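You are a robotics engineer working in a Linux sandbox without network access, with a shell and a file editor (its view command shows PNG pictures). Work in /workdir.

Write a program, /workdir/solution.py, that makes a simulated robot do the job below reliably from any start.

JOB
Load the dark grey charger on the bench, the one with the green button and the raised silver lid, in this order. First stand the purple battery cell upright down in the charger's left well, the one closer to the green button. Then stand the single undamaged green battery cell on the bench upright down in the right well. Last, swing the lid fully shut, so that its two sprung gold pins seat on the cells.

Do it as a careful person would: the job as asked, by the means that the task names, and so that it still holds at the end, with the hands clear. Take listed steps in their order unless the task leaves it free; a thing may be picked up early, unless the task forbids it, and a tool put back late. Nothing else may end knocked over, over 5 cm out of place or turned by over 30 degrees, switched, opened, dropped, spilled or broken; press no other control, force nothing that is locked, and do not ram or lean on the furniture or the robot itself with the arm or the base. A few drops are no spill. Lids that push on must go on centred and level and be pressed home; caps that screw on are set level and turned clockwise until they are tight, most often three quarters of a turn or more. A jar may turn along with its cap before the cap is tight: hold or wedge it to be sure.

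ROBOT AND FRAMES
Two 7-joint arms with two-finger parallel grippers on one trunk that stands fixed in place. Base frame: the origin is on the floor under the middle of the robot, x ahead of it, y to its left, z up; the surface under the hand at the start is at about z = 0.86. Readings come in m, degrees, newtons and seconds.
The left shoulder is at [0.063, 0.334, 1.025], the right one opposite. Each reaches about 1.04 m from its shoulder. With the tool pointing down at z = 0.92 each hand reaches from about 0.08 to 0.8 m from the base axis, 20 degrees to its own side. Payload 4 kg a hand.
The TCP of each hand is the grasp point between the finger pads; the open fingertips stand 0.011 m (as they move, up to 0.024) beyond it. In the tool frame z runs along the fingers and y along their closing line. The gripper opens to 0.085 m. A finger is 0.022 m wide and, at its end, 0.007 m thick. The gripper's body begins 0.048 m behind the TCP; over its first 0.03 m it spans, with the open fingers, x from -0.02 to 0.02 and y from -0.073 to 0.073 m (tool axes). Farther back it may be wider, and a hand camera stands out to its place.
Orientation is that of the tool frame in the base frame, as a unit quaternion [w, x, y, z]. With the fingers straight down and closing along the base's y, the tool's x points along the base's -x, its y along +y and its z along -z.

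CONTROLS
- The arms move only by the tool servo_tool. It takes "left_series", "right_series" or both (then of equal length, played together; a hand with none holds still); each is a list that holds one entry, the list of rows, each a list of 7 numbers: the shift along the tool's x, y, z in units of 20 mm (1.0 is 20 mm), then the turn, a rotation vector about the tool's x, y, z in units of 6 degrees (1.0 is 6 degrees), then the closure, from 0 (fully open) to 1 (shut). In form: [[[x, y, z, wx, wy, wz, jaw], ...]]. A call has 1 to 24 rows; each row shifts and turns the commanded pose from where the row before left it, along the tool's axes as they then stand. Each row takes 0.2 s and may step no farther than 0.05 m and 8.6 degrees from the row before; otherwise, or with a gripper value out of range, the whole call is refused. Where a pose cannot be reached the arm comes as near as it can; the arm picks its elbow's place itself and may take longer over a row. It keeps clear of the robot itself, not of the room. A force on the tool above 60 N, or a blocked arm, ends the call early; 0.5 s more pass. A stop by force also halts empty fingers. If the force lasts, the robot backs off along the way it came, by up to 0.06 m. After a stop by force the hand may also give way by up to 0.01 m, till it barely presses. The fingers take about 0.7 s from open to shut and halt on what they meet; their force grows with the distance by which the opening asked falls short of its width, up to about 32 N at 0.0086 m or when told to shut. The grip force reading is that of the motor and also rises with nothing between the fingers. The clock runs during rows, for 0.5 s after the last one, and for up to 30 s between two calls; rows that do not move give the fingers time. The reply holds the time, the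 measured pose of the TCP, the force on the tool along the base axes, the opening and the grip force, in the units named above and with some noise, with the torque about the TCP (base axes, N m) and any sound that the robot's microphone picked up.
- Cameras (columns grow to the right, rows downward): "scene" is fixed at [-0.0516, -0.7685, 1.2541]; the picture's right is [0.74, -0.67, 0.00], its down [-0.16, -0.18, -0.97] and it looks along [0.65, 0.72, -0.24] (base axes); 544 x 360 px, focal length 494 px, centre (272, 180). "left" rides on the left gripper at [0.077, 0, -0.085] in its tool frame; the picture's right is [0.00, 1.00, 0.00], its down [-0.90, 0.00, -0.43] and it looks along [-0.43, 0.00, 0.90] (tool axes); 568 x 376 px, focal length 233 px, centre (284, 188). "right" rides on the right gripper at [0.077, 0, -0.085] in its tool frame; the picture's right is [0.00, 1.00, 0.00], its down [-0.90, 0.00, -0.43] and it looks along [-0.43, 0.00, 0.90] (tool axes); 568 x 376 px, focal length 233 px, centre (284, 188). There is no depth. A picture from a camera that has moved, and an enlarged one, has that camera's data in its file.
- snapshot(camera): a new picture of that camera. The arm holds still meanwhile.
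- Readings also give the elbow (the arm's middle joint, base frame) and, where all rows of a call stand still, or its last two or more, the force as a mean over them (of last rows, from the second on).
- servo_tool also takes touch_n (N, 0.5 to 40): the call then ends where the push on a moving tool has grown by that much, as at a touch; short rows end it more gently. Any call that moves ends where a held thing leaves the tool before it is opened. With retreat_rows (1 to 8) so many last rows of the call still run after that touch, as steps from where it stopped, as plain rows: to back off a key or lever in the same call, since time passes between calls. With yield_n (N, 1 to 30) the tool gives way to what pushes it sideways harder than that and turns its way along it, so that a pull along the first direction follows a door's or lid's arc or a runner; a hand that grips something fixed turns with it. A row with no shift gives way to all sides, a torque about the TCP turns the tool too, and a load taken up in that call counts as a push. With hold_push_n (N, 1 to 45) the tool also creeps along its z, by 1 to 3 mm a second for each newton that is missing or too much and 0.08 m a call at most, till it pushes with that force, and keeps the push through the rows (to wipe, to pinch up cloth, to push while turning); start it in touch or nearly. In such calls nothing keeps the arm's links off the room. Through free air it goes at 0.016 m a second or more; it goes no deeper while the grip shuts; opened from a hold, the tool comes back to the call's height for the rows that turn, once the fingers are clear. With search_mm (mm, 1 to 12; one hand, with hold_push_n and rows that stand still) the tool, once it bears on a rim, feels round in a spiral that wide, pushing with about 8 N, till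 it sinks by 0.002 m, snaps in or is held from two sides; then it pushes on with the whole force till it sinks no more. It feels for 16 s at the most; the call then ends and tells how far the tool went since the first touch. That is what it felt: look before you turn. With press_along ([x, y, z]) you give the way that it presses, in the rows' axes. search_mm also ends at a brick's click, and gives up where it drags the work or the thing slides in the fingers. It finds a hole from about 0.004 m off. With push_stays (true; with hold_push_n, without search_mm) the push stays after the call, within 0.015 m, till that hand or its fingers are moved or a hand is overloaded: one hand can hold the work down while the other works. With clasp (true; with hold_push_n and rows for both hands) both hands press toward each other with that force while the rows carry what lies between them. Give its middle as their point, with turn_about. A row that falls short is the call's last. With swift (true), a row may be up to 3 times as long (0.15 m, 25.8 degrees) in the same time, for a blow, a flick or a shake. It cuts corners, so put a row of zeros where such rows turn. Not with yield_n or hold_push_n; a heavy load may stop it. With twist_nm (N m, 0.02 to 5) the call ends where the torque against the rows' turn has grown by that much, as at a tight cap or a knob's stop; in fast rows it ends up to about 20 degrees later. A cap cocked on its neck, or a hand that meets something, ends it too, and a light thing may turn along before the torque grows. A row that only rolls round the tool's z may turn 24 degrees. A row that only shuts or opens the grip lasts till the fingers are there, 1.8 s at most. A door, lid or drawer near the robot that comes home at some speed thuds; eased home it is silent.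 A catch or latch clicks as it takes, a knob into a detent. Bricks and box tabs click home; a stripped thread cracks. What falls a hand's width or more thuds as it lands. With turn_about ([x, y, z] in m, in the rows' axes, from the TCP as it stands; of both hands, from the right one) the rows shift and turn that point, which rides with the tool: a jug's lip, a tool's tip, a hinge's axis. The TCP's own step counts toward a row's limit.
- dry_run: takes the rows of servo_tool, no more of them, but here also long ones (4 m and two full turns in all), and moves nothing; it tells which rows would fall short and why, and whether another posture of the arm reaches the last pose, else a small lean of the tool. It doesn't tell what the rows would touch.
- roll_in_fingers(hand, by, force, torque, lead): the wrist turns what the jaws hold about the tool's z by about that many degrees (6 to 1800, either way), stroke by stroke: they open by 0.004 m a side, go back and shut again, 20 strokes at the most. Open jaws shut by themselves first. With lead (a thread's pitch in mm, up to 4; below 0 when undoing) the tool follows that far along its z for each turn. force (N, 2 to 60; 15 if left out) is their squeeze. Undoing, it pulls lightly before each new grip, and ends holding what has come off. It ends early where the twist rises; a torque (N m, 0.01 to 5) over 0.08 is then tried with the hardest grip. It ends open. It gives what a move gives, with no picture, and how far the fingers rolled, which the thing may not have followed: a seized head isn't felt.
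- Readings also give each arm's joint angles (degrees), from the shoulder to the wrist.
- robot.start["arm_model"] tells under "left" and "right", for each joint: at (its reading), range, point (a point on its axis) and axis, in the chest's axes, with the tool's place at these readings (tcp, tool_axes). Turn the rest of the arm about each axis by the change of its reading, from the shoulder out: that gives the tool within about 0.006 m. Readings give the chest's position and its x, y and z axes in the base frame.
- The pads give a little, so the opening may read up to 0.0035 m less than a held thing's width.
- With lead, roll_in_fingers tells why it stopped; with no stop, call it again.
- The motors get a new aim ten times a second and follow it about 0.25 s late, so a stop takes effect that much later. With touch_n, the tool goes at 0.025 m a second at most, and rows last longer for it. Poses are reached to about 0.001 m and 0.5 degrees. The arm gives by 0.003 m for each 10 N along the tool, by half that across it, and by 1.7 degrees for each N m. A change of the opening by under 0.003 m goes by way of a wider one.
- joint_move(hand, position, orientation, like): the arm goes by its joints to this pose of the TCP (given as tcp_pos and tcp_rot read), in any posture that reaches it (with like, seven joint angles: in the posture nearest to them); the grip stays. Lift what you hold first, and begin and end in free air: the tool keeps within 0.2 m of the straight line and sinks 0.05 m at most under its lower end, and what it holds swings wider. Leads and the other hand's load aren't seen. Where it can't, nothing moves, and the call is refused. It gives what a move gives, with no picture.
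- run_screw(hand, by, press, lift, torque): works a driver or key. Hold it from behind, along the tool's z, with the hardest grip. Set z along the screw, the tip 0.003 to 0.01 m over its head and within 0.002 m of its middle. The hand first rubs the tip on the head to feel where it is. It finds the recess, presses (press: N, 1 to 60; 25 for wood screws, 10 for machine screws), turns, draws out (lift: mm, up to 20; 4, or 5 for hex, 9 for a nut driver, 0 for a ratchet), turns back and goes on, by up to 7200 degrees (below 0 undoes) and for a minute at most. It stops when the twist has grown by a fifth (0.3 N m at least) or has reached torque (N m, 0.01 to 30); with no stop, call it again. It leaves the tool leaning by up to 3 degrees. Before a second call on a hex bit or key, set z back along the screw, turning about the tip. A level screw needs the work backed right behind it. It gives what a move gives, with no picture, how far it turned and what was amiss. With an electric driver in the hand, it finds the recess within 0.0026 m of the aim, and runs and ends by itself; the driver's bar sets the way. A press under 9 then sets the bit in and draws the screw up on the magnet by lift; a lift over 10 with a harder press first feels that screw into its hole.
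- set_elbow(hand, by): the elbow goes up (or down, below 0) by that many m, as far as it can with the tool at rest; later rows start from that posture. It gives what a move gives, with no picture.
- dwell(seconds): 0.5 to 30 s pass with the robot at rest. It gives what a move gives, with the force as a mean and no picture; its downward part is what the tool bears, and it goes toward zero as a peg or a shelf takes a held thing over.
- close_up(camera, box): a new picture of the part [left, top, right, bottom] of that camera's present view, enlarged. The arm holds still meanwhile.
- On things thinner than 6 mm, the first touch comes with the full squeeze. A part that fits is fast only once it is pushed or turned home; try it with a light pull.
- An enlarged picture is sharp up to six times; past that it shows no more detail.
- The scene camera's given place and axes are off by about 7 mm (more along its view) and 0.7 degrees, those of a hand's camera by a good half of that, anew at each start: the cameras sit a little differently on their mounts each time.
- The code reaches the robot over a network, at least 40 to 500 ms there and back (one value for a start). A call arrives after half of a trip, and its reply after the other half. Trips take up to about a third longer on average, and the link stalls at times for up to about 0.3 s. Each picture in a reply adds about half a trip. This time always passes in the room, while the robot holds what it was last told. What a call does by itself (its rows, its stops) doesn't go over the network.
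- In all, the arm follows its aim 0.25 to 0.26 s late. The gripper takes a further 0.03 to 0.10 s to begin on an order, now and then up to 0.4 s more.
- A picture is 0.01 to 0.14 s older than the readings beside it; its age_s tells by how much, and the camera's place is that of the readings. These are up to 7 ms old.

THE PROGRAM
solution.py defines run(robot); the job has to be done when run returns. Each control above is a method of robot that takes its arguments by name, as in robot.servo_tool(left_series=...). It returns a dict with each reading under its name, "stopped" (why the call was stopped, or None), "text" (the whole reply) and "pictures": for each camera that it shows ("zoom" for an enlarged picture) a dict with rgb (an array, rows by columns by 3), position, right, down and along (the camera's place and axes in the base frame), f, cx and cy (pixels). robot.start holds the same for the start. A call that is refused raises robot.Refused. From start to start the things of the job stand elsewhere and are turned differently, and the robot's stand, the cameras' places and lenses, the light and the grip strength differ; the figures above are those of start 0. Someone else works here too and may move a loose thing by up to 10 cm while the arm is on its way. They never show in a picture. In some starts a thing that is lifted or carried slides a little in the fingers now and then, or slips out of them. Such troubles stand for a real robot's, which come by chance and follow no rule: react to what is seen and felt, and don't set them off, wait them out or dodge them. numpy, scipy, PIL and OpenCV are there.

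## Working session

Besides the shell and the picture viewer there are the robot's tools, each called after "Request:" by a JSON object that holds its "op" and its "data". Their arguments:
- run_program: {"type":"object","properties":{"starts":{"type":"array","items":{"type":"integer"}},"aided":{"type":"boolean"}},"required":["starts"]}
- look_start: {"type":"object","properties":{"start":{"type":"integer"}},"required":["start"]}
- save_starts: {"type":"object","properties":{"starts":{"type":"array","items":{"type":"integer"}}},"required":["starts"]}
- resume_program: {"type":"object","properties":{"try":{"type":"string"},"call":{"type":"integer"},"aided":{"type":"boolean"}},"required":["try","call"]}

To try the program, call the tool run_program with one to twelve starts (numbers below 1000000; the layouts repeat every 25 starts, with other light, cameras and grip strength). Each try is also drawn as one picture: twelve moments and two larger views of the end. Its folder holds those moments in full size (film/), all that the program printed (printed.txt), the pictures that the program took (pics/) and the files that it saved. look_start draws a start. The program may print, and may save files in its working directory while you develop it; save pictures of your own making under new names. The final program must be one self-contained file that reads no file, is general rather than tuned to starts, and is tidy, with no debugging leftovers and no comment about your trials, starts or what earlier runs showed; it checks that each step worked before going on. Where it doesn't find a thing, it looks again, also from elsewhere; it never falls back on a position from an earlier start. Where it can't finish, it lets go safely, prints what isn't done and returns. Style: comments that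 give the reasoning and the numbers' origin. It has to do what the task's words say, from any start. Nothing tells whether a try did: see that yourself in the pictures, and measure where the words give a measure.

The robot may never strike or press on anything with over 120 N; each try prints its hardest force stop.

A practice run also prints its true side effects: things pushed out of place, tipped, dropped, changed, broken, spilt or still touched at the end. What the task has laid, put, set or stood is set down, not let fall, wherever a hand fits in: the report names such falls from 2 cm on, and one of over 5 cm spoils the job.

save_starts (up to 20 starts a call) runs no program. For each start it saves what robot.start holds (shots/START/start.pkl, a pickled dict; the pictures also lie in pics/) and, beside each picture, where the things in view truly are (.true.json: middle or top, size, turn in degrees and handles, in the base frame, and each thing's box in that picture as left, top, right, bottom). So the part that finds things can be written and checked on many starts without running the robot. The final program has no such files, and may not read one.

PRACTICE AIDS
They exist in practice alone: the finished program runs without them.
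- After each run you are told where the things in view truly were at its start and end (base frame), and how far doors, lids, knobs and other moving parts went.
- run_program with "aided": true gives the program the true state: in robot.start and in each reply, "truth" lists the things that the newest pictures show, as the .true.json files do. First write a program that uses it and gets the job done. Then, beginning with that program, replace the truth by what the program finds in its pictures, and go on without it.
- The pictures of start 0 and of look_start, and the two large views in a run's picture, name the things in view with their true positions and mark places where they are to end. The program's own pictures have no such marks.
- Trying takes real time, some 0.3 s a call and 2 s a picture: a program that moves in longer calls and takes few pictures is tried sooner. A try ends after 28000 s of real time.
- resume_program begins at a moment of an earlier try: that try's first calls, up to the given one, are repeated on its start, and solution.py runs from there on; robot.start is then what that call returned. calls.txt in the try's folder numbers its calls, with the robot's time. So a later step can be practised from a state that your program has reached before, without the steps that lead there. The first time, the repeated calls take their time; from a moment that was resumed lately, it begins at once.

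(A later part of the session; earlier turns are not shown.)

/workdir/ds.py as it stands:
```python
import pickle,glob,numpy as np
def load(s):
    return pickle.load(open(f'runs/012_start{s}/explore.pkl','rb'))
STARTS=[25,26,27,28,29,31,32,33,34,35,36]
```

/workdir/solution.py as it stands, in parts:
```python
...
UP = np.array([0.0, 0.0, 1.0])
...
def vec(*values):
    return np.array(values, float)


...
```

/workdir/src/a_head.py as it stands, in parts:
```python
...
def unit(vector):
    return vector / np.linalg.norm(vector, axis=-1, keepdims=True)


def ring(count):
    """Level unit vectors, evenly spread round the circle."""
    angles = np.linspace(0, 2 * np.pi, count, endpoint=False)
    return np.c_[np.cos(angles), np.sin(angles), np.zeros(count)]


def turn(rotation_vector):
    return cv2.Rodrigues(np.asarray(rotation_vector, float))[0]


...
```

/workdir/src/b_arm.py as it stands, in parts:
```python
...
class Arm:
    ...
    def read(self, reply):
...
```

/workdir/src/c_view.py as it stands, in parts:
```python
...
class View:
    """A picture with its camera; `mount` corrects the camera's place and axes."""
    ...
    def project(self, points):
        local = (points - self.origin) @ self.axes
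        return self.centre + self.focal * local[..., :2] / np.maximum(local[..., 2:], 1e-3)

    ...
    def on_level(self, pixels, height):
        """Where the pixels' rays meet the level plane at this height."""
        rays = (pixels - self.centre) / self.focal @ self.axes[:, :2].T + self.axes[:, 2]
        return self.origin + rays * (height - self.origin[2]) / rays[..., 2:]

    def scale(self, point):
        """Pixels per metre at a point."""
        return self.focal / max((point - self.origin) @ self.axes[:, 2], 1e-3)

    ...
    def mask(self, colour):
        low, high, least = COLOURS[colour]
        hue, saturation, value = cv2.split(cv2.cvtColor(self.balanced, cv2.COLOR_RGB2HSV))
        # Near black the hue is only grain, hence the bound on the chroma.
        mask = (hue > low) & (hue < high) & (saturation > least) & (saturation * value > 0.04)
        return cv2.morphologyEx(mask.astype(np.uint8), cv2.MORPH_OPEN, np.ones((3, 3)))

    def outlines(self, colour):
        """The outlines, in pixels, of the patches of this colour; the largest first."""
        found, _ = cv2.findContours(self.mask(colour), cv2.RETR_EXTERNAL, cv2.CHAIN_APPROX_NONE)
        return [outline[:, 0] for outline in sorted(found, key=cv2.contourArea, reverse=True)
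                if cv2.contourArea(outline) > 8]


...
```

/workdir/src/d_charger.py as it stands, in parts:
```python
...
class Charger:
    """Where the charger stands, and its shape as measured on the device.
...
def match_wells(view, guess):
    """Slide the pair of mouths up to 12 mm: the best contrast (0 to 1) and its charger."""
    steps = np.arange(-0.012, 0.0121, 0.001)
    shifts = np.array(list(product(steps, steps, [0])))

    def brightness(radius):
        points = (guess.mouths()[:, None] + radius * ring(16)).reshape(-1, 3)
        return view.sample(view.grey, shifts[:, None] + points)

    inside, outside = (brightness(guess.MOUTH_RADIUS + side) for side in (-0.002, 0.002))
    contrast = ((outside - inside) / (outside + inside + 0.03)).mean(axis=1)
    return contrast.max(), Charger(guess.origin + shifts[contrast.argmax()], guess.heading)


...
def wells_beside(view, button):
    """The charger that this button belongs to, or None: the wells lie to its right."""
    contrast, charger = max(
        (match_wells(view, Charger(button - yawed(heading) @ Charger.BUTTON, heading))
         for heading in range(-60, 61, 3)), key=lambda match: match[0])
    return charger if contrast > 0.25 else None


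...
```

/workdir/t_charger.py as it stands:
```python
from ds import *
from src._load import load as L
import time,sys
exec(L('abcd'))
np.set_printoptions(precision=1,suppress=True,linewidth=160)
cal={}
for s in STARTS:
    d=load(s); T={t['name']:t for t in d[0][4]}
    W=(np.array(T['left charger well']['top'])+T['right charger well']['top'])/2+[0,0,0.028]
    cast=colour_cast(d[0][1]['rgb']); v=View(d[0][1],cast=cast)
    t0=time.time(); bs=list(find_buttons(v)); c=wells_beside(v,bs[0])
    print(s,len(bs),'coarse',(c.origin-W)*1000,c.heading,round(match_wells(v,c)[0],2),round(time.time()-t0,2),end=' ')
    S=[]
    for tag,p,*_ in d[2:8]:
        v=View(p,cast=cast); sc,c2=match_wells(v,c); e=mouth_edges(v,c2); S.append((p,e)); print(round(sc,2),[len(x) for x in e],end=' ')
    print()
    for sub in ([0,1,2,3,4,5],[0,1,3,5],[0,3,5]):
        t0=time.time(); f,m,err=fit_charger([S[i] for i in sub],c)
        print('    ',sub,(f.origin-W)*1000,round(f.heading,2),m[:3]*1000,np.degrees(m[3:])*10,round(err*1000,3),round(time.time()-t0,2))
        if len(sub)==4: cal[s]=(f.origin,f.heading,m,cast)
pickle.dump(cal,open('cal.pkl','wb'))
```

```bash
cd /workdir && python3 - <<'E'
s=open('src/d_charger.py').read()
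s=s.replace('''(guess.MOUTH_RADIUS + side) for side in (-0.002, 0.002))
    contrast = ((outside - inside) / (outside + inside + 0.03)).mean(axis=1)
''','''(guess.MOUTH_RADIUS + side) for side in (-0.0025, 0.0025))
    # A round hole is darker inside nearly all the way round, a straight edge
    # only on one side; so the weaker spokes count, but for those the post hides.
    contrast = np.sort((outside - inside) / (outside + inside + 0.03))[:, 4:20].mean(axis=1)
''').replace('contrast > 0.25','contrast > 0.4')
open('src/d_charger.py','w').write(s)
s=open('t_charger.py').read()
s=s.replace("v=View(d[0][1],cast=cast)","v=View(d[1][1],cast=cast)").replace("([0,1,2,3,4,5],[0,1,3,5],[0,3,5])","([0,1,3,5],)")
open('t_charger.py','w').write(s)
E
python3 t_charger.py
cat > src/e_cell.py <<'E'


# ---------------------------------------------------------------------- the cells

class Cell:
    """An 18650 cell: its middle, and its axis from the foot to the top."""

    RADIUS, LENGTH = 0.009, 0.065

    def __init__(self, centre, axis=UP):
        self.centre, self.axis = centre, axis
        self.foot, self.top = (centre + end * self.LENGTH * axis for end in (-0.5, 0.5))
        self.tilt = np.degrees(np.arccos(np.clip(axis[2], -1, 1)))

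    def rim(self, end):
        across = unit(np.cross(self.axis, np.eye(3)[np.abs(self.axis).argmin()]))
        return end + self.RADIUS * ring(32) @ np.array([across, np.cross(self.axis, across), self.axis])

    def corners(self):
        return np.r_[self.rim(self.foot), self.rim(self.top)]


def hull_distance(corners, pixels):
    """How far each pixel lies outside (negative: inside) the convex hull of the corners."""
    hull = corners[cv2.convexHull(corners.astype(np.float32), returnPoints=False)[:, 0]]
    normals = unit((np.roll(hull, -1, axis=0) - hull) @ [[0, -1], [1, 0]])
    return (pixels @ normals.T - (hull * normals).sum(axis=1)).max(axis=1)


def outline_misfit(view, outline, cell):
    """Distance in m from each point of a patch's outline to the cell's edges.

    An end face that looks at the camera may be too pale to count as
    coloured, so its rim is an edge as well.
    """
    distance = hull_distance(view.project(cell.corners()), outline)
    for end, outward in ((cell.top, cell.axis), (cell.foot, -cell.axis)):
        if (view.origin - end) @ outward > 0.001:
            to_rim = -hull_distance(view.project(cell.rim(end)), outline)
            distance = np.where(np.abs(to_rim) < np.abs(distance), to_rim, distance)
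    # The outline runs through the middles of the patch's last pixels.
    return (distance + 0.5) / view.scale(cell.centre)


def fit_cell(sightings, guess, spread, axes=np.eye(3)):
    """The cell that best explains outlines, given as pairs of view and outline.

    `spread` tells how far it may differ from the guess: three shifts (m) and
    three turns (degrees) along and about `axes`. Returns the cell and the
    share of the outlines that lies within 0.7 mm of its edges.
    """
    sightings = [(view, outline[::len(outline) // 150 + 1]) for view, outline in sightings]

    def moved(values):
        change = values * spread
        return Cell(guess.centre + axes @ change[:3], turn(axes @ np.radians(change[3:])) @ guess.axis)

    def misfits(values):
        return np.concatenate([outline_misfit(*sighting, moved(values)) for sighting in sightings])

    def residuals(values, tolerance):
        # Errors far beyond the tolerance, at glints and hidden parts, count less and less.
        errors = misfits(values) / tolerance
        return np.r_[np.sign(errors) * np.sqrt(np.log1p(errors ** 2)), values]

    values = np.zeros(6)
    for tolerance in (0.005, 0.0015, 0.0005):
        values = least_squares(residuals, values, args=(tolerance,), method="lm",
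                               ftol=1e-4, max_nfev=150).x
    return moved(values), np.mean(np.abs(misfits(values)) < 0.0007)
E
cat > t_cell.py <<'E'
from ds import *
from src._load import load as L
import time,sys
exec(L('abcde'))
np.set_printoptions(precision=1,suppress=True,linewidth=160)
cal=pickle.load(open('cal.pkl','rb'))
for s in STARTS:
    d=load(s); o,h,m,cast=cal[s]; ch=Charger(o,h); k=-1; line=''
    for tag,p,pos,rot,tr in d[8:]:
        if tag=='s': k+=1; col=['purple','green'][k]
        t=[t for t in tr if t['name'].startswith(col)]
        v=View(p,m,cast)
        if tag in('above_z','closed') and t:
            t=t[0]; c=np.array(t['centre'])
            ol=min(v.outlines(col)[:2],key=lambda o:np.linalg.norm(o.mean(0)-v.project(c)))
            g=v.on_level(ol.mean(0),ch.bench+0.03); g[2]=ch.bench+0.0325
            t0=time.time(); cell,sh=fit_cell([(v,ol)],Cell(g),vec(.05,.05,1e-5,.01,.01,.01)); dt=time.time()-t0
            line+=f' {tag[:2]} {(cell.centre-c)[:2]*1000} {sh:.2f}'
            if tag=='above_z':
                c2,sh2=fit_cell([(v,ol)],cell,vec(.05,.05,.05,60,60,60)); line+=f' free {(c2.centre-c)*1000} {c2.tilt:.1f}'
                e=v.on_level(ol,ch.bench+0.009); ax=np.linalg.svd(e-e.mean(0))[2][0]
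                c3,sh3=fit_cell([(v,ol)],Cell(e.mean(0),ax),vec(.05,.05,1e-5,.01,.01,60)); line+=f' ly {sh3:.2f}'
            else: print(s,col[0],line,round(dt,2)); line=''
E
python3 t_cell.py
```

```text
25 1 coarse [ 0.5 -1.7  0. ] 0 0.68 0.13 0.84 [50, 49] 0.74 [44, 37] 0.78 [60, 41] 0.74 [39, 41] 0.55 [58, 34] 0.8 [57, 43] 
     [0, 1, 3, 5] [ 0.1 -0.3 -0.1] 0.06 [ 2.3 -0.7  1.4] [ 0.6 -1.1  3. ] 0.044 0.06
26 1 coarse [ 4.5 -3.5  0. ] 0 0.74 0.13 0.84 [50, 47] 0.74 [45, 37] 0.75 [60, 41] 0.77 [37, 40] 0.68 [60, 38] 0.8 [56, 45] 
     [0, 1, 3, 5] [-0.5  0.   1. ] -0.43 [ 3.  -2.2 -6.4] [-0.   1.3  2.9] 0.051 0.06
27 1 coarse [-4.8  0.3  0. ] 0 0.66 0.13 0.82 [49, 51] 0.64 [40, 40] 0.78 [60, 43] 0.75 [41, 41] 0.71 [60, 38] 0.8 [56, 43] 
     [0, 1, 3, 5] [0.6 0.7 0.7] 0.1 [0.7 3.9 3.9] [-0.5  0.4 -0.4] 0.053 0.05
28 1 coarse [0.7 3.1 0. ] 0 0.67 0.14 0.8 [50, 51] 0.69 [40, 43] 0.69 [59, 43] 0.74 [43, 41] 0.69 [60, 43] 0.73 [57, 43] 
     [0, 1, 3, 5] [0.1 0.3 0.5] -0.25 [-1.5  1.6 -5.7] [ 0.9 -2.6 -3.9] 0.043 0.05
29 1 coarse [-3.7  3.8  0. ] 0 0.72 0.13 0.83 [49, 50] 0.71 [41, 40] 0.77 [60, 40] 0.77 [40, 42] 0.72 [60, 42] 0.8 [57, 43] 
     [0, 1, 3, 5] [ 0.1  0.6 -0. ] -0.66 [-0.5  1.5  1.3] [-2.6 -7.   0.7] 0.047 0.08
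31 1 coarse [-2.4 -3.2  0. ] 0 0.68 0.13 0.83 [51, 50] 0.67 [42, 36] 0.78 [59, 40] 0.75 [37, 39] 0.67 [60, 32] 0.81 [56, 43] 
     [0, 1, 3, 5] [ 0.1 -1.6  1.4] 0.04 [1.  0.5 4.7] [-1.7  1.4 -0.7] 0.05 0.04
32 1 coarse [-0.4 -2.2  0. ] 0 0.72 0.12 0.8 [52, 49] 0.67 [43, 40] 0.72 [60, 41] 0.75 [41, 39] 0.65 [60, 42] 0.75 [58, 45] 
     [0, 1, 3, 5] [ 0.6 -0.2  0.2] 0.07 [ 2.8  1.  -7.7] [-3.  -1.8 -3. ] 0.042 0.06
33 1 coarse [-2.3 -1.5  0. ] 0 0.74 0.12 0.84 [50, 50] 0.76 [42, 40] 0.76 [60, 43] 0.79 [39, 40] 0.71 [60, 43] 0.8 [56, 44] 
     [0, 1, 3, 5] [ 0.2 -0.3  0.5] 0.09 [ 0.4  2.8 -5.8] [-2.8  2.1 -3.9] 0.048 0.05
34 1 coarse [-0.2  2.4  0. ] 0 0.68 0.12 0.82 [50, 51] 0.8 [39, 43] 0.71 [60, 39] 0.79 [42, 44] 0.75 [50, 39] 0.79 [59, 44] 
     [0, 1, 3, 5] [0.4 0.2 0.5] 0.08 [-3.8  1.8 -4.3] [-0.   3.2  1.1] 0.04 0.05
35 1 coarse [4.9 2.  0. ] 0 0.7 0.12 0.81 [47, 48] 0.63 [38, 41] 0.64 [59, 33] 0.72 [36, 39] 0.7 [47, 37] 0.76 [60, 42] 
     [0, 1, 3, 5] [-1.3 -0.1  0.9] -0.11 [-3.4 -5.2  0.1] [ 0.5  1.2 -0.7] 0.053 0.07
36 1 coarse [-0.7  1.6  0. ] 0 0.79 0.15 0.84 [49, 49] 0.63 [40, 37] 0.79 [60, 41] 0.73 [36, 43] 0.65 [60, 34] 0.82 [59, 43] 
     [0, 1, 3, 5] [ 0.4 -0.2  0.5] -0.29 [-0.  -2.9  7.4] [-4.  -0.6 -3.6] 0.043 0.07
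25 p  ab [-0.1 -0.1] 0.75 free [ 1.3 -0.2 -1.8] 0.3 ly 0.32 cl [-0.3 -0.1] 0.73 0.09
25 g  ab [ 0.3 -0.1] 0.82 free [-0.3 -0.1  1.6] 0.3 ly 0.39 cl [0.6 0.3] 0.70 0.07
26 p  ab [-0.2  0.3] 0.96 free [-0.2  0.4  1.4] 0.3 ly 0.48 cl [-0.1  0.4] 0.77 0.07
26 g  ab [-0.   0.2] 0.84 free [-1.5  0.3  4.8] 1.1 ly 0.53 cl [-0.1  0.3] 0.73 0.07
27 p  ab [1.1 0.7] 1.00 free [0.2 0.7 2.8] 0.4 ly 0.47 cl [0.5 0.6] 0.68 0.08
27 g  ab [3.2 0.9] 0.69 free [-0.2  0.9  5. ] 1.9 ly 0.34 cl [0.7 1.5] 0.72 0.07
28 p  ab [-0.   0.5] 1.00 free [-0.8  0.5  2.3] 0.5 ly 0.49 cl [0.3 0.7] 0.83 0.05
28 g  ab [0.3 0.4] 0.93 free [-0.9  0.5  3.2] 0.1 ly 0.49 cl [-0.2  0.8] 0.77 0.09
29 p  ab [-0.1  0.7] 1.00 free [-1.   0.8  1.9] 0.8 ly 0.36 cl [-0.5  1.3] 0.69 0.07
29 g  ab [-0.2  0.9] 0.67 free [-0.1  0.9  2.9] 1.8 ly 0.26 cl [0.1 1.3] 0.81 0.07
31 p  ab [ 0.3 -1.1] 1.00 free [-0.3 -1.   2.8] 0.3 ly 0.40 cl [ 0.4 -0.7] 0.83 0.06
31 g  ab [ 0.5 -1.4] 0.76 free [-0.6 -1.3  5.1] 1.3 ly 0.33 cl [ 0.1 -1. ] 0.74 0.07
32 p  ab [ 0.5 -0.1] 0.91 free [ 0.6 -0.   0.4] 0.3 ly 0.41 cl [ 0.8 -0.4] 0.67 0.1
32 g  ab [0.6 0. ] 0.82 free [-0.3  0.1  2.5] 0.6 ly 0.44 cl [0.5 0.6] 0.69 0.07
33 p  ab [ 0.6 -0.5] 1.00 free [-0.3 -0.5  2.4] 0.4 ly 0.52 cl [ 0.5 -0.3] 0.87 0.06
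33 g  ab [ 0.8 -0.3] 0.87 free [-1.2 -0.3  5.3] 0.6 ly 0.50 cl [0.2 0. ] 0.70 0.08
34 p  ab [ 0.8 -0.3] 1.00 free [ 0.7 -0.2  1.1] 0.4 ly 0.49 cl [0.2 0.2] 0.73 0.07
34 g  ab [0.4 0.1] 0.93 free [-0.9  0.   3.4] 0.3 ly 0.48 cl [0.6 0.4] 0.75 0.06
35 p  ab [-1.2  0.4] 0.98 free [-1.7  0.4  2.1] 0.5 ly 0.50 cl [-0.9  0.6] 0.76 0.09
36 p  ab [ 0.4 -0.3] 1.00 free [ 0.1 -0.3  1.4] 0.4 ly 0.39 cl [0. 0.] 0.73 0.11
36 g  ab [ 0.5 -0.1] 0.78 free [-1.  -0.1  5. ] 1.0 ly 0.43 cl [ 0.2 -0.1] 0.72 0.06
```

```bash
cd /workdir && cat > viz.py <<'E'
import cv2,numpy as np
def overlay(v,ol,cell,crop=True,k=2):
    im=cv2.resize(np.ascontiguousarray(v.rgb),None,fx=k,fy=k,interpolation=cv2.INTER_CUBIC)
    if ol is not None:
        for x,y in ol: im[y*k:y*k+k,x*k:x*k+k]=(255,0,0)
    P=lambda p:((v.project(p)+0.5)*k-0.5).round().astype(np.int32)
    cv2.polylines(im,[cv2.convexHull(P(cell.corners())),P(cell.rim(cell.top))],True,(255,255,0),1)
    if crop:
        c=P(cell.corners()); lo=(c.min(0)-30).clip(0); hi=c.max(0)+30
        im=im[lo[1]:hi[1],lo[0]:hi[0]]
    return im
def strip(items,path,h=520,W=1600):
    from PIL import Image,ImageDraw
    rows=[[]];x=0
    for t,im in items:
        if im.size==0: continue
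        im=Image.fromarray(np.ascontiguousarray(im)); s=min(h/im.size[1],600/im.size[0]); im=im.resize((int(im.size[0]*s),int(im.size[1]*s)),Image.LANCZOS)
        d=ImageDraw.Draw(im); d.rectangle([0,0,6*len(t)+6,12],fill=(0,0,0)); d.text((3,0),t,fill=(255,255,0))
        if x+im.size[0]>W: rows.append([]);x=0
        rows[-1].append((x,im)); x+=im.size[0]
    M=Image.new('RGB',(W,h*len(rows)))
    for i,r in enumerate(rows):
        for x,im in r: M.paste(im,(x,i*h))
    M.save(path)
E
cat > t_held.py <<'E'
from ds import *
from viz import *
from src._load import load as L
import time,sys
exec(L('abcde'))
np.set_printoptions(precision=1,suppress=True,linewidth=160)
cal=pickle.load(open('cal.pkl','rb'));it=[];E=[]
for s in STARTS:
    d=load(s); o,h,m,cast=cal[s]; ch=Charger(o,h); k=-1; line=''
    for tag,p,pos,rot,tr in d[8:]:
        if tag=='s':
            k+=1; col=['purple','green'][k]
            if line: print(line)
            line=f'{s} {col[0]}'
        t=[t for t in tr if t['name'].startswith(col)]
        v=View(p,m,cast)
        if not t or not v.outlines(col): continue
        t=t[0]; c=np.array(t['centre']); ol=v.outlines(col)[0]
        if tag in('above_z','closed'):
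            g=v.on_level(ol.mean(0),ch.bench+0.03); g[2]=ch.bench+0.0325
            cell,sh=fit_cell([(v,ol)],Cell(g),vec(.05,.05,1e-5,.01,.01,.01))
            ref=(rot.T@(cell.centre-pos),rot.T@cell.axis)
            if s==27 and k==1: it.append((f'{s} {tag}',overlay(v,ol,cell)))
        if tag in('closed','lift','over','mouth'):
            g=Cell(pos+rot@ref[0],rot@ref[1])
            cell,sh=fit_cell([(v,ol)],g,vec(.003,.0005,.003,.5,15,.5),rot)
            tl=np.degrees(np.arctan2(cell.axis[0],cell.axis[2]))
            line+=f' |{(cell.centre-c)*1000} {tl:.1f}/{t["tilt"]} {sh:.2f}'
            if t['tilt']==0 and sh>0.5: E.append(np.r_[(cell.foot-c+0.0325*UP)*1000,tl])
            if (s,k) in((25,1),(26,1),(29,0),(27,1)): it.append((f'{s} {tag}',overlay(v,ol,cell)))
    print(line)
print(np.mean(E,0),np.std(E,0),np.abs(E).max(0))
strip(it,'pics/m.png')
E
python3 t_held.py
```

```text
25 p |[ 1.3 -0.1 -1.4] 2.2/0 0.76 |[ 1.7  0.1 -0.2] 1.8/0 0.78 |[-0.1 -0.4 -0.2] 2.3/0 0.77 |[-3.6 -0.4  1.7] -3.1/0 0.99
25 g |[0.  0.3 0. ] 0.3/0 0.73 |[ 1.8 -0.  -0.5] 1.6/0 0.86 |[-0.8  0.6  1. ] 1.0/0 0.88 |[-0.9 -0.2  1.8] 1.1/0 0.81
26 p |[0.7 0.4 1.1] 1.6/0 0.88 |[ 0.1 -0.2  0.4] 1.5/0 0.86 |[-3.5  0.3  3.8] -0.3/0 0.88 |[-3.4  0.4  2.4] -2.6/0 0.98
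26 g |[-2.5  0.3  3.1] -0.4/0 0.87 |[-3.6 -0.   4.8] -1.6/0 0.92 |[-7.4  0.5  4.4] 14.4/41 0.83 |[-6.2  0.2  5. ] 19.8/41 0.81
27 p |[ 1.3  0.5 -0. ] 1.8/0 0.69 |[0.8 1.4 0.8] 1.9/0 0.67 |[-3.8  1.1  4.6] -0.8/0 0.83 |[-5.2  0.6  4.9] -4.7/0 0.99
27 g |[-1.5  1.5  3.3] -0.2/0 0.86 |[-0.2  1.3  3.5] -0.0/0 0.86 |[-3.5  1.5  4.3] -0.4/0 0.91 |[-2.6  1.5  3.9] 0.1/0 0.81
28 p |[-3.2  0.7  2.6] -3.1/0 0.99 |[-4.1  0.6  3.5] -3.8/0 0.99 |[-4.6 -0.   3.6] -4.3/0 1.00 |[-5.   0.4  4.3] -4.2/0 0.99
28 g |[-1.1  0.8  2.1] 0.7/0 0.78 |[-2.2  0.8  4.4] -0.5/0 0.85 |[-4.1  0.8  5.2] -0.3/0 0.85 |[-4.1  0.7  3.1] -3.4/0 1.00
29 p |[ 1.5  1.3 -1.9] 2.0/0 0.72 |[ 0.8  0.4 -1.4] 1.2/0 0.70 |[-4.8  0.8  0.5] 5.1/0 0.79 |[-4.2  0.3  2.4] -3.3/0 1.00
29 g |[-0.9  1.3  0.7] 0.1/0 0.84 |[0.1 1.  0.4] 0.5/0 0.86 |[-2.   0.7  1.8] 0.6/0 0.89 |[-3.   1.   0.2] 5.3/0 0.78
31 p |[-2.9 -0.8  4.2] -3.8/0 0.97 |[-2.4 -1.1  4.2] -3.8/0 0.96 |[-4.  -0.9  3.9] -3.6/0 0.97 |[-5.4 -0.8  4.4] -4.3/0 0.97
31 g |[-1.6 -1.1  3.3] -0.1/0 0.83 |[-2.2 -1.4  4.4] -0.4/0 0.85 |[-3.2 -1.1  5.4] -0.4/0 0.87 |[-3.9 -0.6  2.6] 6.3/0 0.74
32 p |[ 1.  -0.4 -0.3] 1.4/0 0.74 |[ 2.4  0.5 -0.6] 1.9/0 0.79 |[-2.4 -0.1  2.5] 0.1/0 0.83 |[-2.7 -0.4  2.2] -2.7/0 0.92
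32 g |[-2.1  0.6  2.8] -0.4/0 0.85 |[-1.7  0.   3.2] -0.8/0 0.83 |[-4.5  0.4  5.1] -1.3/0 0.84 |[-4.2  0.4  4.6] -1.2/0 0.88
33 p |[-2.6 -0.4  3.2] -3.2/0 0.99 |[-2.4 -0.4  4.1] -0.4/0 0.84 |[-3.1 -0.3  4.2] -0.6/0 0.88 |[-3.6 -0.5  3.4] -3.4/0 1.00
33 g |[-2.6  0.1  3.3] -0.5/1 0.89
34 p |[1.2 0.3 0.5] 1.6/0 0.70 |[ 2.3  0.1 -0.9] 1.5/0 0.81 |[0.2 0.2 0.4] 1.9/1 0.79 |[-2.   0.2  2.4] -2.0/0 0.98
34 g |[0.3 0.4 0.5] 0.8/0 0.80 |[-2.2  0.5  3.5] 0.2/0 0.85 |[-1.5  0.3  2.4] 0.6/0 0.87 |[-2.3 -0.1  3.8] 0.1/0 0.82
35 p |[ 0.3  0.6 -0.2] 2.0/0 0.82 |[-20.4   1.2 115.1] 32.8/2 0.38 |[-18.6  -0.1 115.7] 75.8/0 0.33
36 p |[ 2.5  0.1 -1.4] 2.9/0 0.73 |[-1.6  0.5  1.9] -3.1/0 0.99 |[1.1 0.  0.1] 2.8/0 0.77 |[-2.9  0.2  2. ] -3.2/0 1.00
36 g |[-1.7 -0.1  2.1] -0.5/0 0.81 |[-0.5  0.2  2.1] -0.6/0 0.85 |[-2.3  0.3  2.8] -0.3/0 0.87 |[-1.9  0.1  2.9] -0.5/0 0.81
[-1.6  0.3  2.3 -0.3] [1.7 0.6 1.9 2.3] [7.6 1.5 5.4 6.3]
```

View /workdir/pics/m.png

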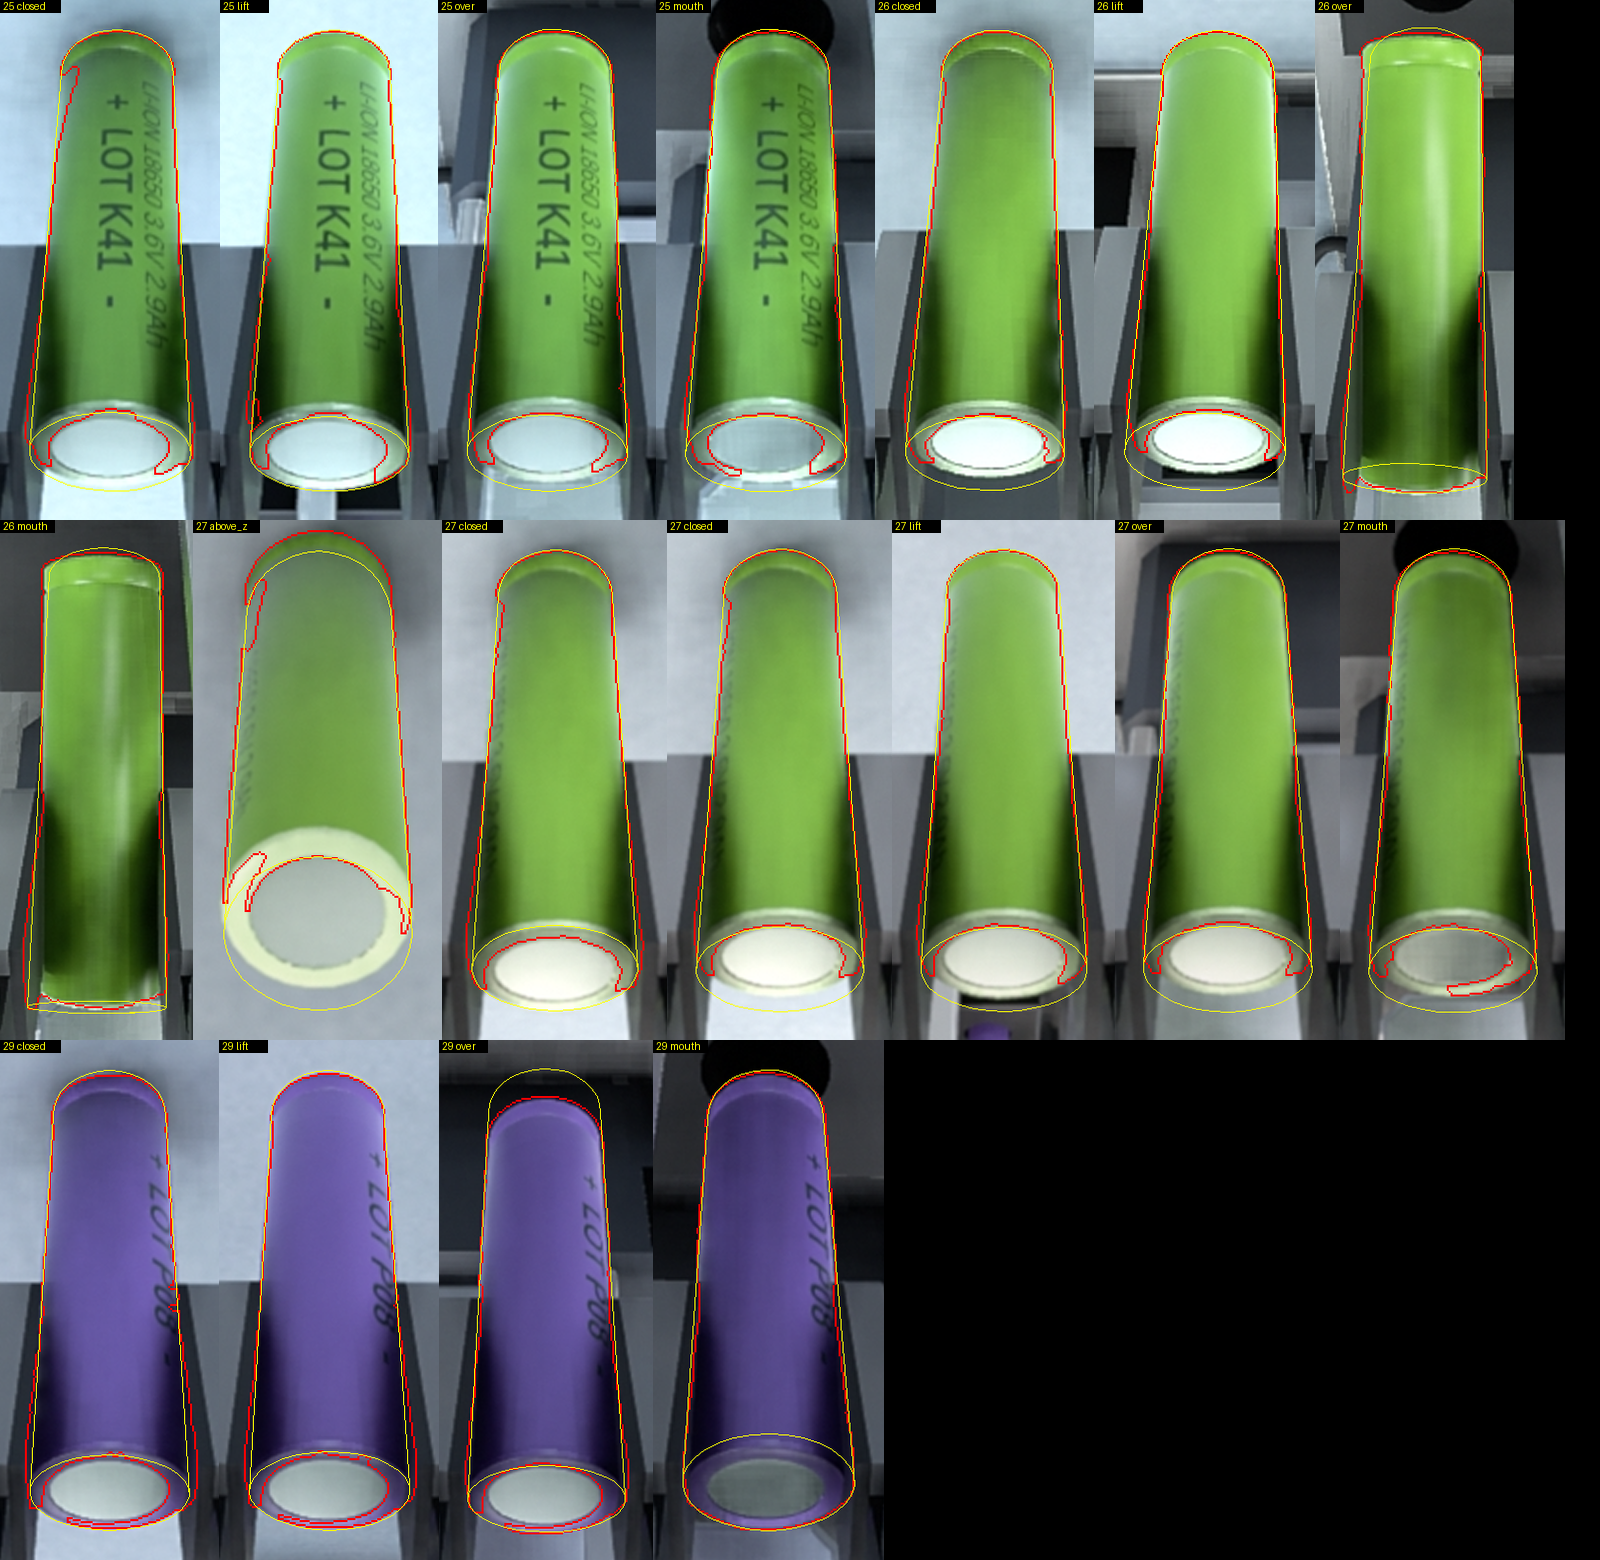

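```bash
cd /workdir && cat > src/e_cell.py <<'E'


# ---------------------------------------------------------------------- the cells

class Cell:
    """An 18650 cell: its middle, and its axis from the foot to the top."""

    RADIUS, LENGTH = 0.009, 0.065
    DISC = 0.0066       # radius of the bare metal within the sleeve, on the ends
    RING = ring(32)

    def __init__(self, centre, axis=UP):
        self.centre, self.axis = centre, axis
        self.foot, self.top = (centre + end * self.LENGTH * axis for end in (-0.5, 0.5))
        self.tilt = np.degrees(np.arccos(np.clip(axis[2], -1, 1)))
        across = unit(np.cross(axis, np.eye(3)[np.abs(axis).argmin()]))
        self.spokes = self.RING @ np.array([across, np.cross(axis, across), axis])
        self.rims = np.r_[self.foot + self.RADIUS * self.spokes, self.top + self.RADIUS * self.spokes]


def hull_distance(corners, pixels):
    """How far each pixel lies outside (negative: inside) the convex hull of the corners."""
    hull = corners[cv2.convexHull(corners.astype(np.float32), returnPoints=False)[:, 0]]
    normals = unit((np.roll(hull, -1, axis=0) - hull) @ [[0, -1], [1, 0]])
    return (pixels @ normals.T - (hull * normals).sum(axis=1)).max(axis=1)


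def outline_misfit(view, outline, cell):
    """Distance in m from each point of a patch's outline to the nearest edge of the cell.

    On an end that faces the camera, the colour stops at the metal disc or,
    where the sleeve shines, already at the rim.
    """
    distances = [hull_distance(view.project(cell.rims), outline)]
    for end, outward in ((cell.top, cell.axis), (cell.foot, -cell.axis)):
        if (view.origin - end) @ outward > 0.001:
            distances += [-hull_distance(view.project(end + radius * cell.spokes), outline)
                          for radius in (cell.RADIUS, cell.DISC)]
    nearest = np.choose(np.abs(distances).argmin(axis=0), distances)
    # The outline runs through the middles of the patch's last pixels.
    return (nearest + 0.5) / view.scale(cell.centre)


def fit_cell(sightings, guesses, spread, axes=np.eye(3)):
    """The cell that best explains the outlines, given as pairs of view and outline.

    `spread` tells how far it may differ from a guess: three shifts (m) and
    three turns (degrees) along and about `axes`. Returns the cell and the
    share of the outlines that lies within 0.7 mm of its edges.
    """
    sightings = [(view, outline[::len(outline) // 150 + 1]) for view, outline in sightings]

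    def moved(guess, values):
        change = values * spread
        return Cell(guess.centre + axes @ change[:3], turn(axes @ np.radians(change[3:])) @ guess.axis)

    def misfits(cell):
        return np.concatenate([outline_misfit(*sighting, cell) for sighting in sightings])

    def residuals(values, guess, tolerance):
        # Errors far beyond the tolerance, at glints and hidden parts, count less and less.
        errors = misfits(moved(guess, values)) / tolerance
        return np.r_[np.sign(errors) * np.sqrt(np.log1p(errors ** 2)), values]

    def refine(guess):
        values = np.zeros(6)
        for tolerance in (0.005, 0.0015, 0.0005):
            result = least_squares(residuals, values, args=(guess, tolerance), method="lm",
                                   ftol=1e-4, max_nfev=150)
            values = result.x
        return result.cost, moved(guess, values)

    _, cell = min(map(refine, guesses), key=lambda fit: fit[0])
    return cell, np.mean(np.abs(misfits(cell)) < 0.0007)
E
sed -i 's/cell.corners()/cell.rims/g; s/cell.rim(cell.top)/cell.rims[32:]/' viz.py
cat > t_held.py <<'E'
from ds import *
from viz import *
from src._load import load as L
import time,sys
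exec(L('abcde'))
np.set_printoptions(precision=1,suppress=True,linewidth=160)
cal=pickle.load(open('cal.pkl','rb'));it=[];E=[];E0=[]
def off_pads(v,ol,pos,rot):
    keep=np.ones(len(ol),bool)
    for side in (-1,1):
        pad=np.array(list(product((-0.011,0.011),(side*0.0085,side*0.012),(-0.03,0.024))))
        keep&=hull_distance(v.project(pos+pad@rot.T),ol)>0.0005*v.scale(pos)
    return ol[keep]
for s in STARTS:
    d=load(s); o,h,m,cast=cal[s]; ch=Charger(o,h); k=-1; line=''
    for tag,p,pos,rot,tr in d[8:]:
        if tag=='s':
            k+=1; col=['purple','green'][k]
            if line: print(line)
            line=f'{s} {col[0]}'
        t=[t for t in tr if t['name'].startswith(col)]
        v=View(p,m,cast)
        if not t or not v.outlines(col): continue
        t=t[0]; c=np.array(t['centre']); ol=v.outlines(col)[0]
        if tag!='above_z': ol=off_pads(v,ol,pos,rot)
        if len(ol)<20: continue
        if tag in('above_z','closed'):
            g=v.on_level(ol.mean(0),ch.bench+0.03); g[2]=ch.bench+0.0325
            cell,sh=fit_cell([(v,ol)],[Cell(g)],vec(.05,.05,1e-5,.01,.01,.01))
            ref=(rot.T@(cell.centre-pos),rot.T@cell.axis); E0.append(np.r_[(cell.centre-c)[:2]*1000-(o-np.round(o/0.005)*0.005)[:2]*1000,sh])
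        if tag in('closed','lift','over','mouth'):
            g=[Cell(pos+rot@ref[0],rot@turn([0,np.radians(a),0])@ref[1]) for a in (0,-35,35)]
            cell,sh=fit_cell([(v,ol)],g,vec(.006,.0005,.006,.5,25,.5),rot)
            tl=np.degrees(np.arctan2(cell.axis[0],cell.axis[2]))
            line+=f' |{(cell.centre-c)*1000} {tl:.1f}/{t["tilt"]} {sh:.2f}'
            if t['tilt']==0 and sh>0.5: E.append(np.r_[(cell.foot-c+0.0325*UP)*1000,tl])
            if (s,k) in((25,1),(26,1),(29,0),(27,1)): it.append((f'{s} {tag}',overlay(v,ol,cell)))
    print(line)
print(np.mean(E,0),np.std(E,0),np.abs(E).max(0))
print(np.mean(E0,0),np.std(E0,0),np.abs(E0).max(0),np.min(E0,0))
strip(it,'pics/m.png',420)
E
python3 t_held.py
```

```text
25 p |[ 0.7 -0.2 -1.4] 0.2/0 1.00 |[-0.2  0.   0.9] -1.2/0 1.00 |[-1.3 -0.5  0.4] -0.2/0 0.92 |[-7.2 -0.2  4.1] -6.9/0 1.00
25 g |[ 1.7  0.3 -1.8] 1.0/0 0.91 |[ 2.3  0.1 -1.1] 2.0/0 0.99 |[-1.3  0.6  0.6] -0.7/0 1.00 |[-1.  -0.1  1. ] -0.4/0 0.94
26 p |[ 2.6  0.5 -0.4] 2.9/0 0.95 |[-1.4 -0.1  1.2] -1.2/0 1.00 |[-4.8  0.5  4.9] -1.2/0 0.92 |[-7.9  0.7  5.3] -7.0/0 1.00
26 g |[0.2 0.3 0. ] 0.1/0 0.98 |[-5.7  0.2  5.6] -4.5/0 1.00 |[-2.8  0.5  3.1] 51.3/41 0.97 |[-3.2  0.3  3.5] 53.0/41 0.95
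27 p |[-0.2  0.6  0.9] -1.0/0 0.98 |[-0.5  1.2  1.6] -1.0/0 1.00 |[-5.3  1.   5. ] -3.3/0 0.97 |[-8.1  0.7  6.9] -7.6/0 0.98
27 g |[ 1.6  1.4 -0.7] 0.6/0 0.98 |[ 2.8  1.3 -0.3] 0.8/0 0.97 |[-6.4  1.5  6.1] -3.9/0 0.98 |[-0.6  1.4  1. ] 0.1/0 0.90
28 p |[-0.3  0.6  0.6] 0.1/0 1.00 |[-4.2  0.7  3.7] -3.9/0 1.00 |[-7.4 -0.2  6.7] -5.3/0 0.99 |[-7.8  0.4  6.2] -6.8/0 1.00
28 g |[ 1.5  0.7 -1.2] 1.2/0 1.00 |[1.  0.7 0.5] 0.3/0 0.97 |[-4.2  0.7  4.3] -1.9/0 0.94 |[-7.5  0.7  5.6] -6.7/0 1.00
29 p |[-0.5  1.2 -0.5] -0.9/0 0.99 |[-0.5  0.4 -0.5] -1.1/0 0.99 |[-3.2  0.7  1. ] -1.2/0 0.99 |[-8.   0.3  5.1] -7.2/0 1.00
29 g |[ 1.   1.3 -1.6] 0.6/0 0.97 |[ 0.8  0.8 -0.5] 0.6/0 0.96 |[-4.4  0.6  3.9] -1.1/0 0.90 |[-0.9  0.9 -0.1] -0.2/0 0.99
31 p |[ 1.2 -0.8  1.6] 1.0/0 1.00 |[ 1.9 -1.2  1.5] 1.1/0 0.98 |[-6.8 -0.9  5.6] -6.4/0 0.98 |[-9.1 -0.6  6.8] -8.1/0 0.99
31 g |[ 0.8 -1.   0.2] 0.4/0 1.00 |[ 0.1 -1.3  1.4] 0.0/0 1.00 |[-4.2 -1.1  5.4] -2.5/0 0.95 |[ 0.  -0.7  1.5] 0.4/0 0.95
32 p |[ 1.8 -0.3 -1.8] 0.4/0 0.88 |[0.2 0.6 0.7] -1.1/0 0.96 |[-2.2  0.1  2.3] 0.2/0 0.89 |[-6.7 -0.2  4.9] -6.4/0 0.92
32 g |[ 1.8  0.6 -1.8] 0.8/0 0.95 |[ 1.7  0.1 -0.8] 0.3/0 0.96 |[-5.4  0.6  5. ] -3.2/0 0.99 |[-5.1  0.6  4.4] -3.3/0 0.92
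33 p |[ 1.4 -0.3  0.4] 1.0/0 1.00 |[-1.3 -0.5  3.1] 0.3/0 0.91 |[-3.8 -0.3  4.8] -1.1/0 0.93 |[-6.4 -0.4  6.6] -4.3/0 1.00
33 g |[ 0.3  0.1 -0.4] -0.1/1 0.99
34 p |[0.4 0.1 0.9] -0.6/0 0.99 |[ 0.4 -0.2  0.4] -1.3/0 1.00 |[-2.4 -0.2  2.2] -1.5/1 0.98 |[-6.8 -0.1  5.7] -6.7/0 0.97
34 g |[ 2.1  0.4 -1.4] 1.2/0 0.98 |[-4.2  0.2  4.7] -2.2/0 0.95 |[-4.4 -0.1  4.4] -2.5/0 0.94 |[-2.  -0.4  2.8] -0.8/0 0.92
35 p |[-0.9  0.4  0.3] -0.3/0 0.98 |[-47.1   0.3 106.8] -26.1/2 0.77 |[-27.2   0.6 118.3] 90.3/0 0.50
36 p |[ 1.1 -0.  -0.5] 0.1/0 1.00 |[ 2.   0.6 -0.2] 1.2/0 1.00 |[-0.3 -0.   1. ] -0.2/0 0.99 |[-5.8  0.2  3.8] -6.4/0 0.99
36 g |[ 0.9 -0.2 -0.7] 0.4/0 0.98 |[0.9 0.1 0.5] -0.0/0 0.97 |[-2.1  0.2  1.8] -1.2/0 0.97 |[0.5 0.  0.2] 0.3/0 0.96
[-1.   0.3  2.1 -1.6] [2.  0.7 2.7 2.7] [4.5 1.6 7.2 8.1]
[0.  0.3 1. ] [0.3 0.3 0. ] [1.  0.9 1. ] [-0.5 -0.4  0.8]
```

View /workdir/pics/m.png

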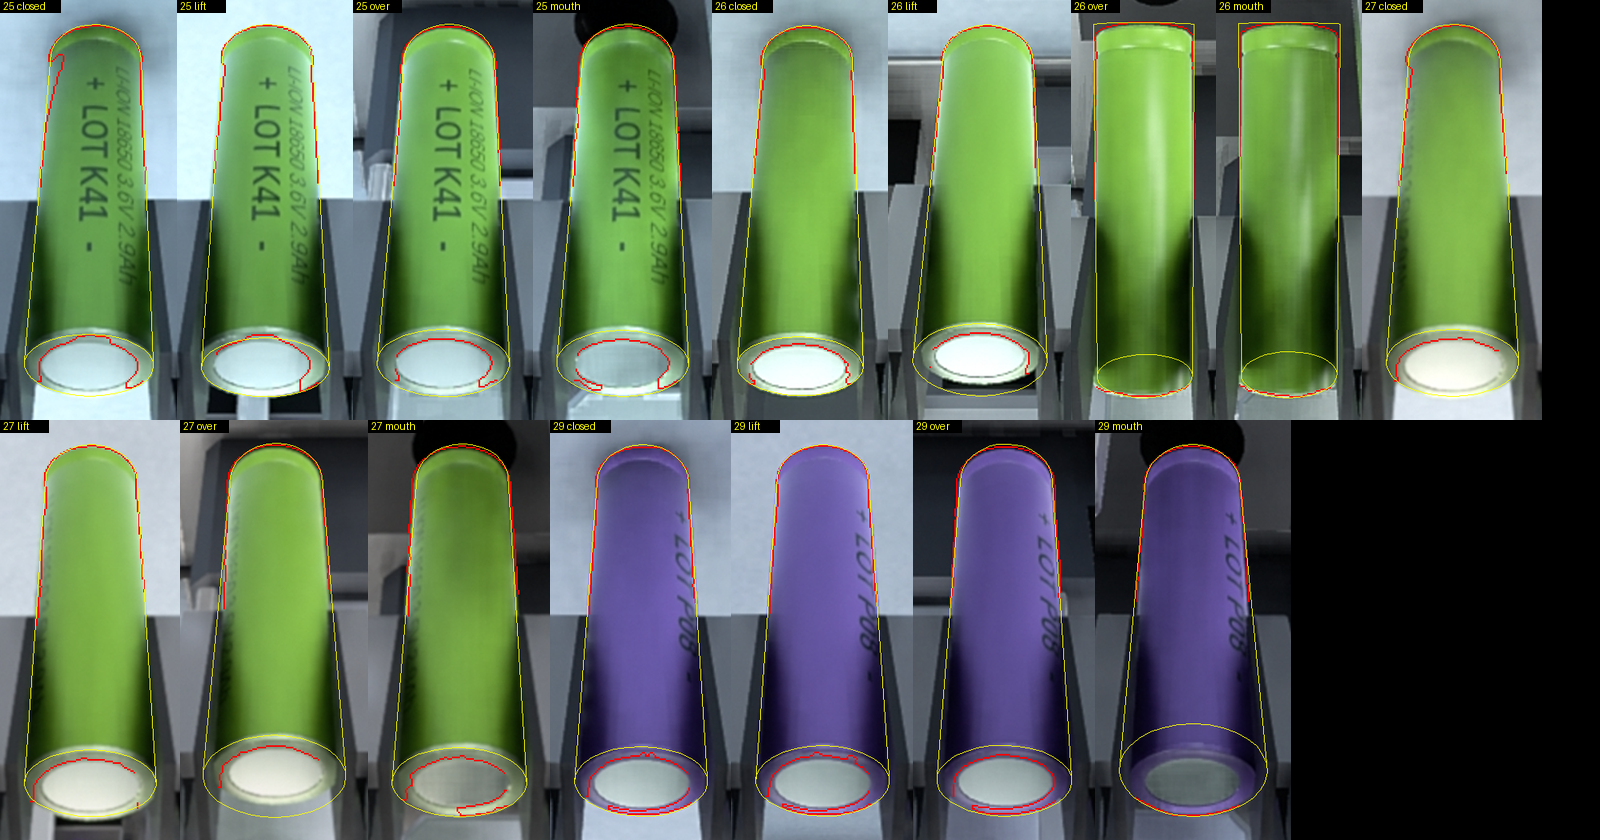

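```bash
cd /workdir && python3 - <<'E'
s=open('src/c_view.py').read()
s=s.replace('''        # Near black the hue is only grain, hence the bound on the chroma.
        mask = (hue > low) & (hue < high) & (saturation > least) & (saturation * value > 0.04)
''','''        chroma = saturation * value * ((hue > low) & (hue < high))
        # Near black the hue is only grain. A blurred edge lies where the chroma
        # has fallen to half, whatever the brightness behind it.
        floor = np.maximum(0.04, cv2.dilate(chroma, np.ones((5, 5))) / 2)
        mask = (saturation > least) & (chroma > floor)
''')
open('src/c_view.py','w').write(s)
s=open('src/e_cell.py').read()
s=s.replace('''        self.rims = np.r_[self.foot + self.RADIUS * self.spokes, self.top + self.RADIUS * self.spokes]
''','''        self.rims = np.concatenate([centre + end * (self.LENGTH / 2 - back) * axis + (self.RADIUS - self.BEVEL + back) * self.spokes
                                    for end in (-1, 1) for back in (0, self.BEVEL)])
''').replace("    RING = ring(32)","    BEVEL = 0.0006\n    RING = ring(32)")
open('src/e_cell.py','w').write(s)
s=open('t_held.py').read()
s=s.replace("cal=pickle","Cell.RADIUS,Cell.BEVEL=float(sys.argv[1]),float(sys.argv[2])\ncal=pickle").replace("if line: print(line)","if line and (len(sys.argv)>3 or s==26): print(line)").replace("    print(line)\nprint","    if len(sys.argv)>3 or s==26: print(line)\n    line=''\nprint")
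open('t_held.py','w').write(s)
E
(python3 t_held.py 0.009 0.0001; python3 t_held.py 0.0092 0.0008) > o1 & (python3 t_held.py 0.009 0.0008; python3 t_held.py 0.0091 0.0005) >o2; wait; cat o1 o2
```

```text
26 p |[ 2.7  0.5 -0.5] 2.8/0 0.93 |[-1.2 -0.1  1.1] -1.4/0 0.96 |[-1.5  0.3  2.4] 0.3/0 0.88 |[-3.9  0.5  2.9] -4.1/0 0.97
26 g |[ 0.9  0.3 -0.3] 0.0/0 0.98 |[-1.9  0.1  3.5] -0.8/0 0.96 |[-0.2  0.4  1.3] 45.0/41 1.00 |[0.3 0.1 0.9] 44.2/41 1.00
[-0.6  0.2  2.8  0.4] [ 6.9  0.7 17.2 10.6] [ 59.1   1.5 150.2  89.9]
[0.2 0.2 0.9] [0.3 0.3 0.1] [1.  0.8 1. ] [-0.4 -0.4  0.8]
26 p |[ 2.7  0.5 -1.4] 1.6/0 0.93 |[ 0.6 -0.1 -0.6] 0.2/0 0.96 |[-1.5  0.4  1.4] -0.9/0 0.91 |[-1.2  0.4  0.7] -1.5/0 0.97
26 g |[ 2.1  0.3 -1.5] 1.3/0 1.00 |[ 0.3 -0.1  0.7] -0.4/0 1.00 |[-0.1  0.4  1.1] 39.7/41 1.00 |[0.3 0.1 0.8] 39.5/41 1.00
[0.1 0.2 1.4 2.1] [ 7.   0.7 17.4 10.3] [ 59.3   1.5 150.4  89.1]
[0.2 0.2 0.9] [0.3 0.3 0.1] [0.7 0.8 1. ] [-0.4 -0.4  0.8]
26 p |[0.6 0.6 0.4] 0.4/0 0.94 |[-0.5 -0.1  0.2] -0.2/0 0.96 |[-3.1  0.4  2.6] -1.6/0 0.91 |[-3.8  0.5  2.4] -3.6/0 0.97
26 g |[ 0.7  0.3 -0.4] 0.6/0 1.00 |[-2.3  0.1  2.7] -1.9/0 1.00 |[-0.5  0.4  1.6] 43.3/41 1.00 |[-0.2  0.1  1.3] 42.8/41 1.00
[-1.   0.2  2.7  0.8] [ 6.9  0.7 17.3 10.5] [ 59.4   1.5 150.6  89.8]
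[-0.1  0.2  1. ] [0.3 0.3 0.1] [0.7 0.8 1. ] [-0.5 -0.4  0.8]
26 p |[ 1.5  0.5 -0.3] 0.6/0 0.94 |[ 0.3 -0.1 -0.3] -0.1/0 0.96 |[-1.8  0.4  1.7] -1.2/0 0.91 |[-2.6  0.5  1.7] -3.0/0 0.97
26 g |[ 1.8  0.3 -1.2] 0.9/0 1.00 |[-1.2  0.   2. ] -1.6/0 1.00 |[-0.   0.4  1.1] 41.9/41 1.00 |[0.4 0.1 0.8] 41.4/41 1.00
[-0.3  0.2  2.1  1.3] [ 6.9  0.7 17.3 10.4] [ 59.2   1.5 150.3  89.5]
[0.2 0.2 0.9] [0.3 0.3 0.1] [0.6 0.8 1. ] [-0.4 -0.4  0.8]
```

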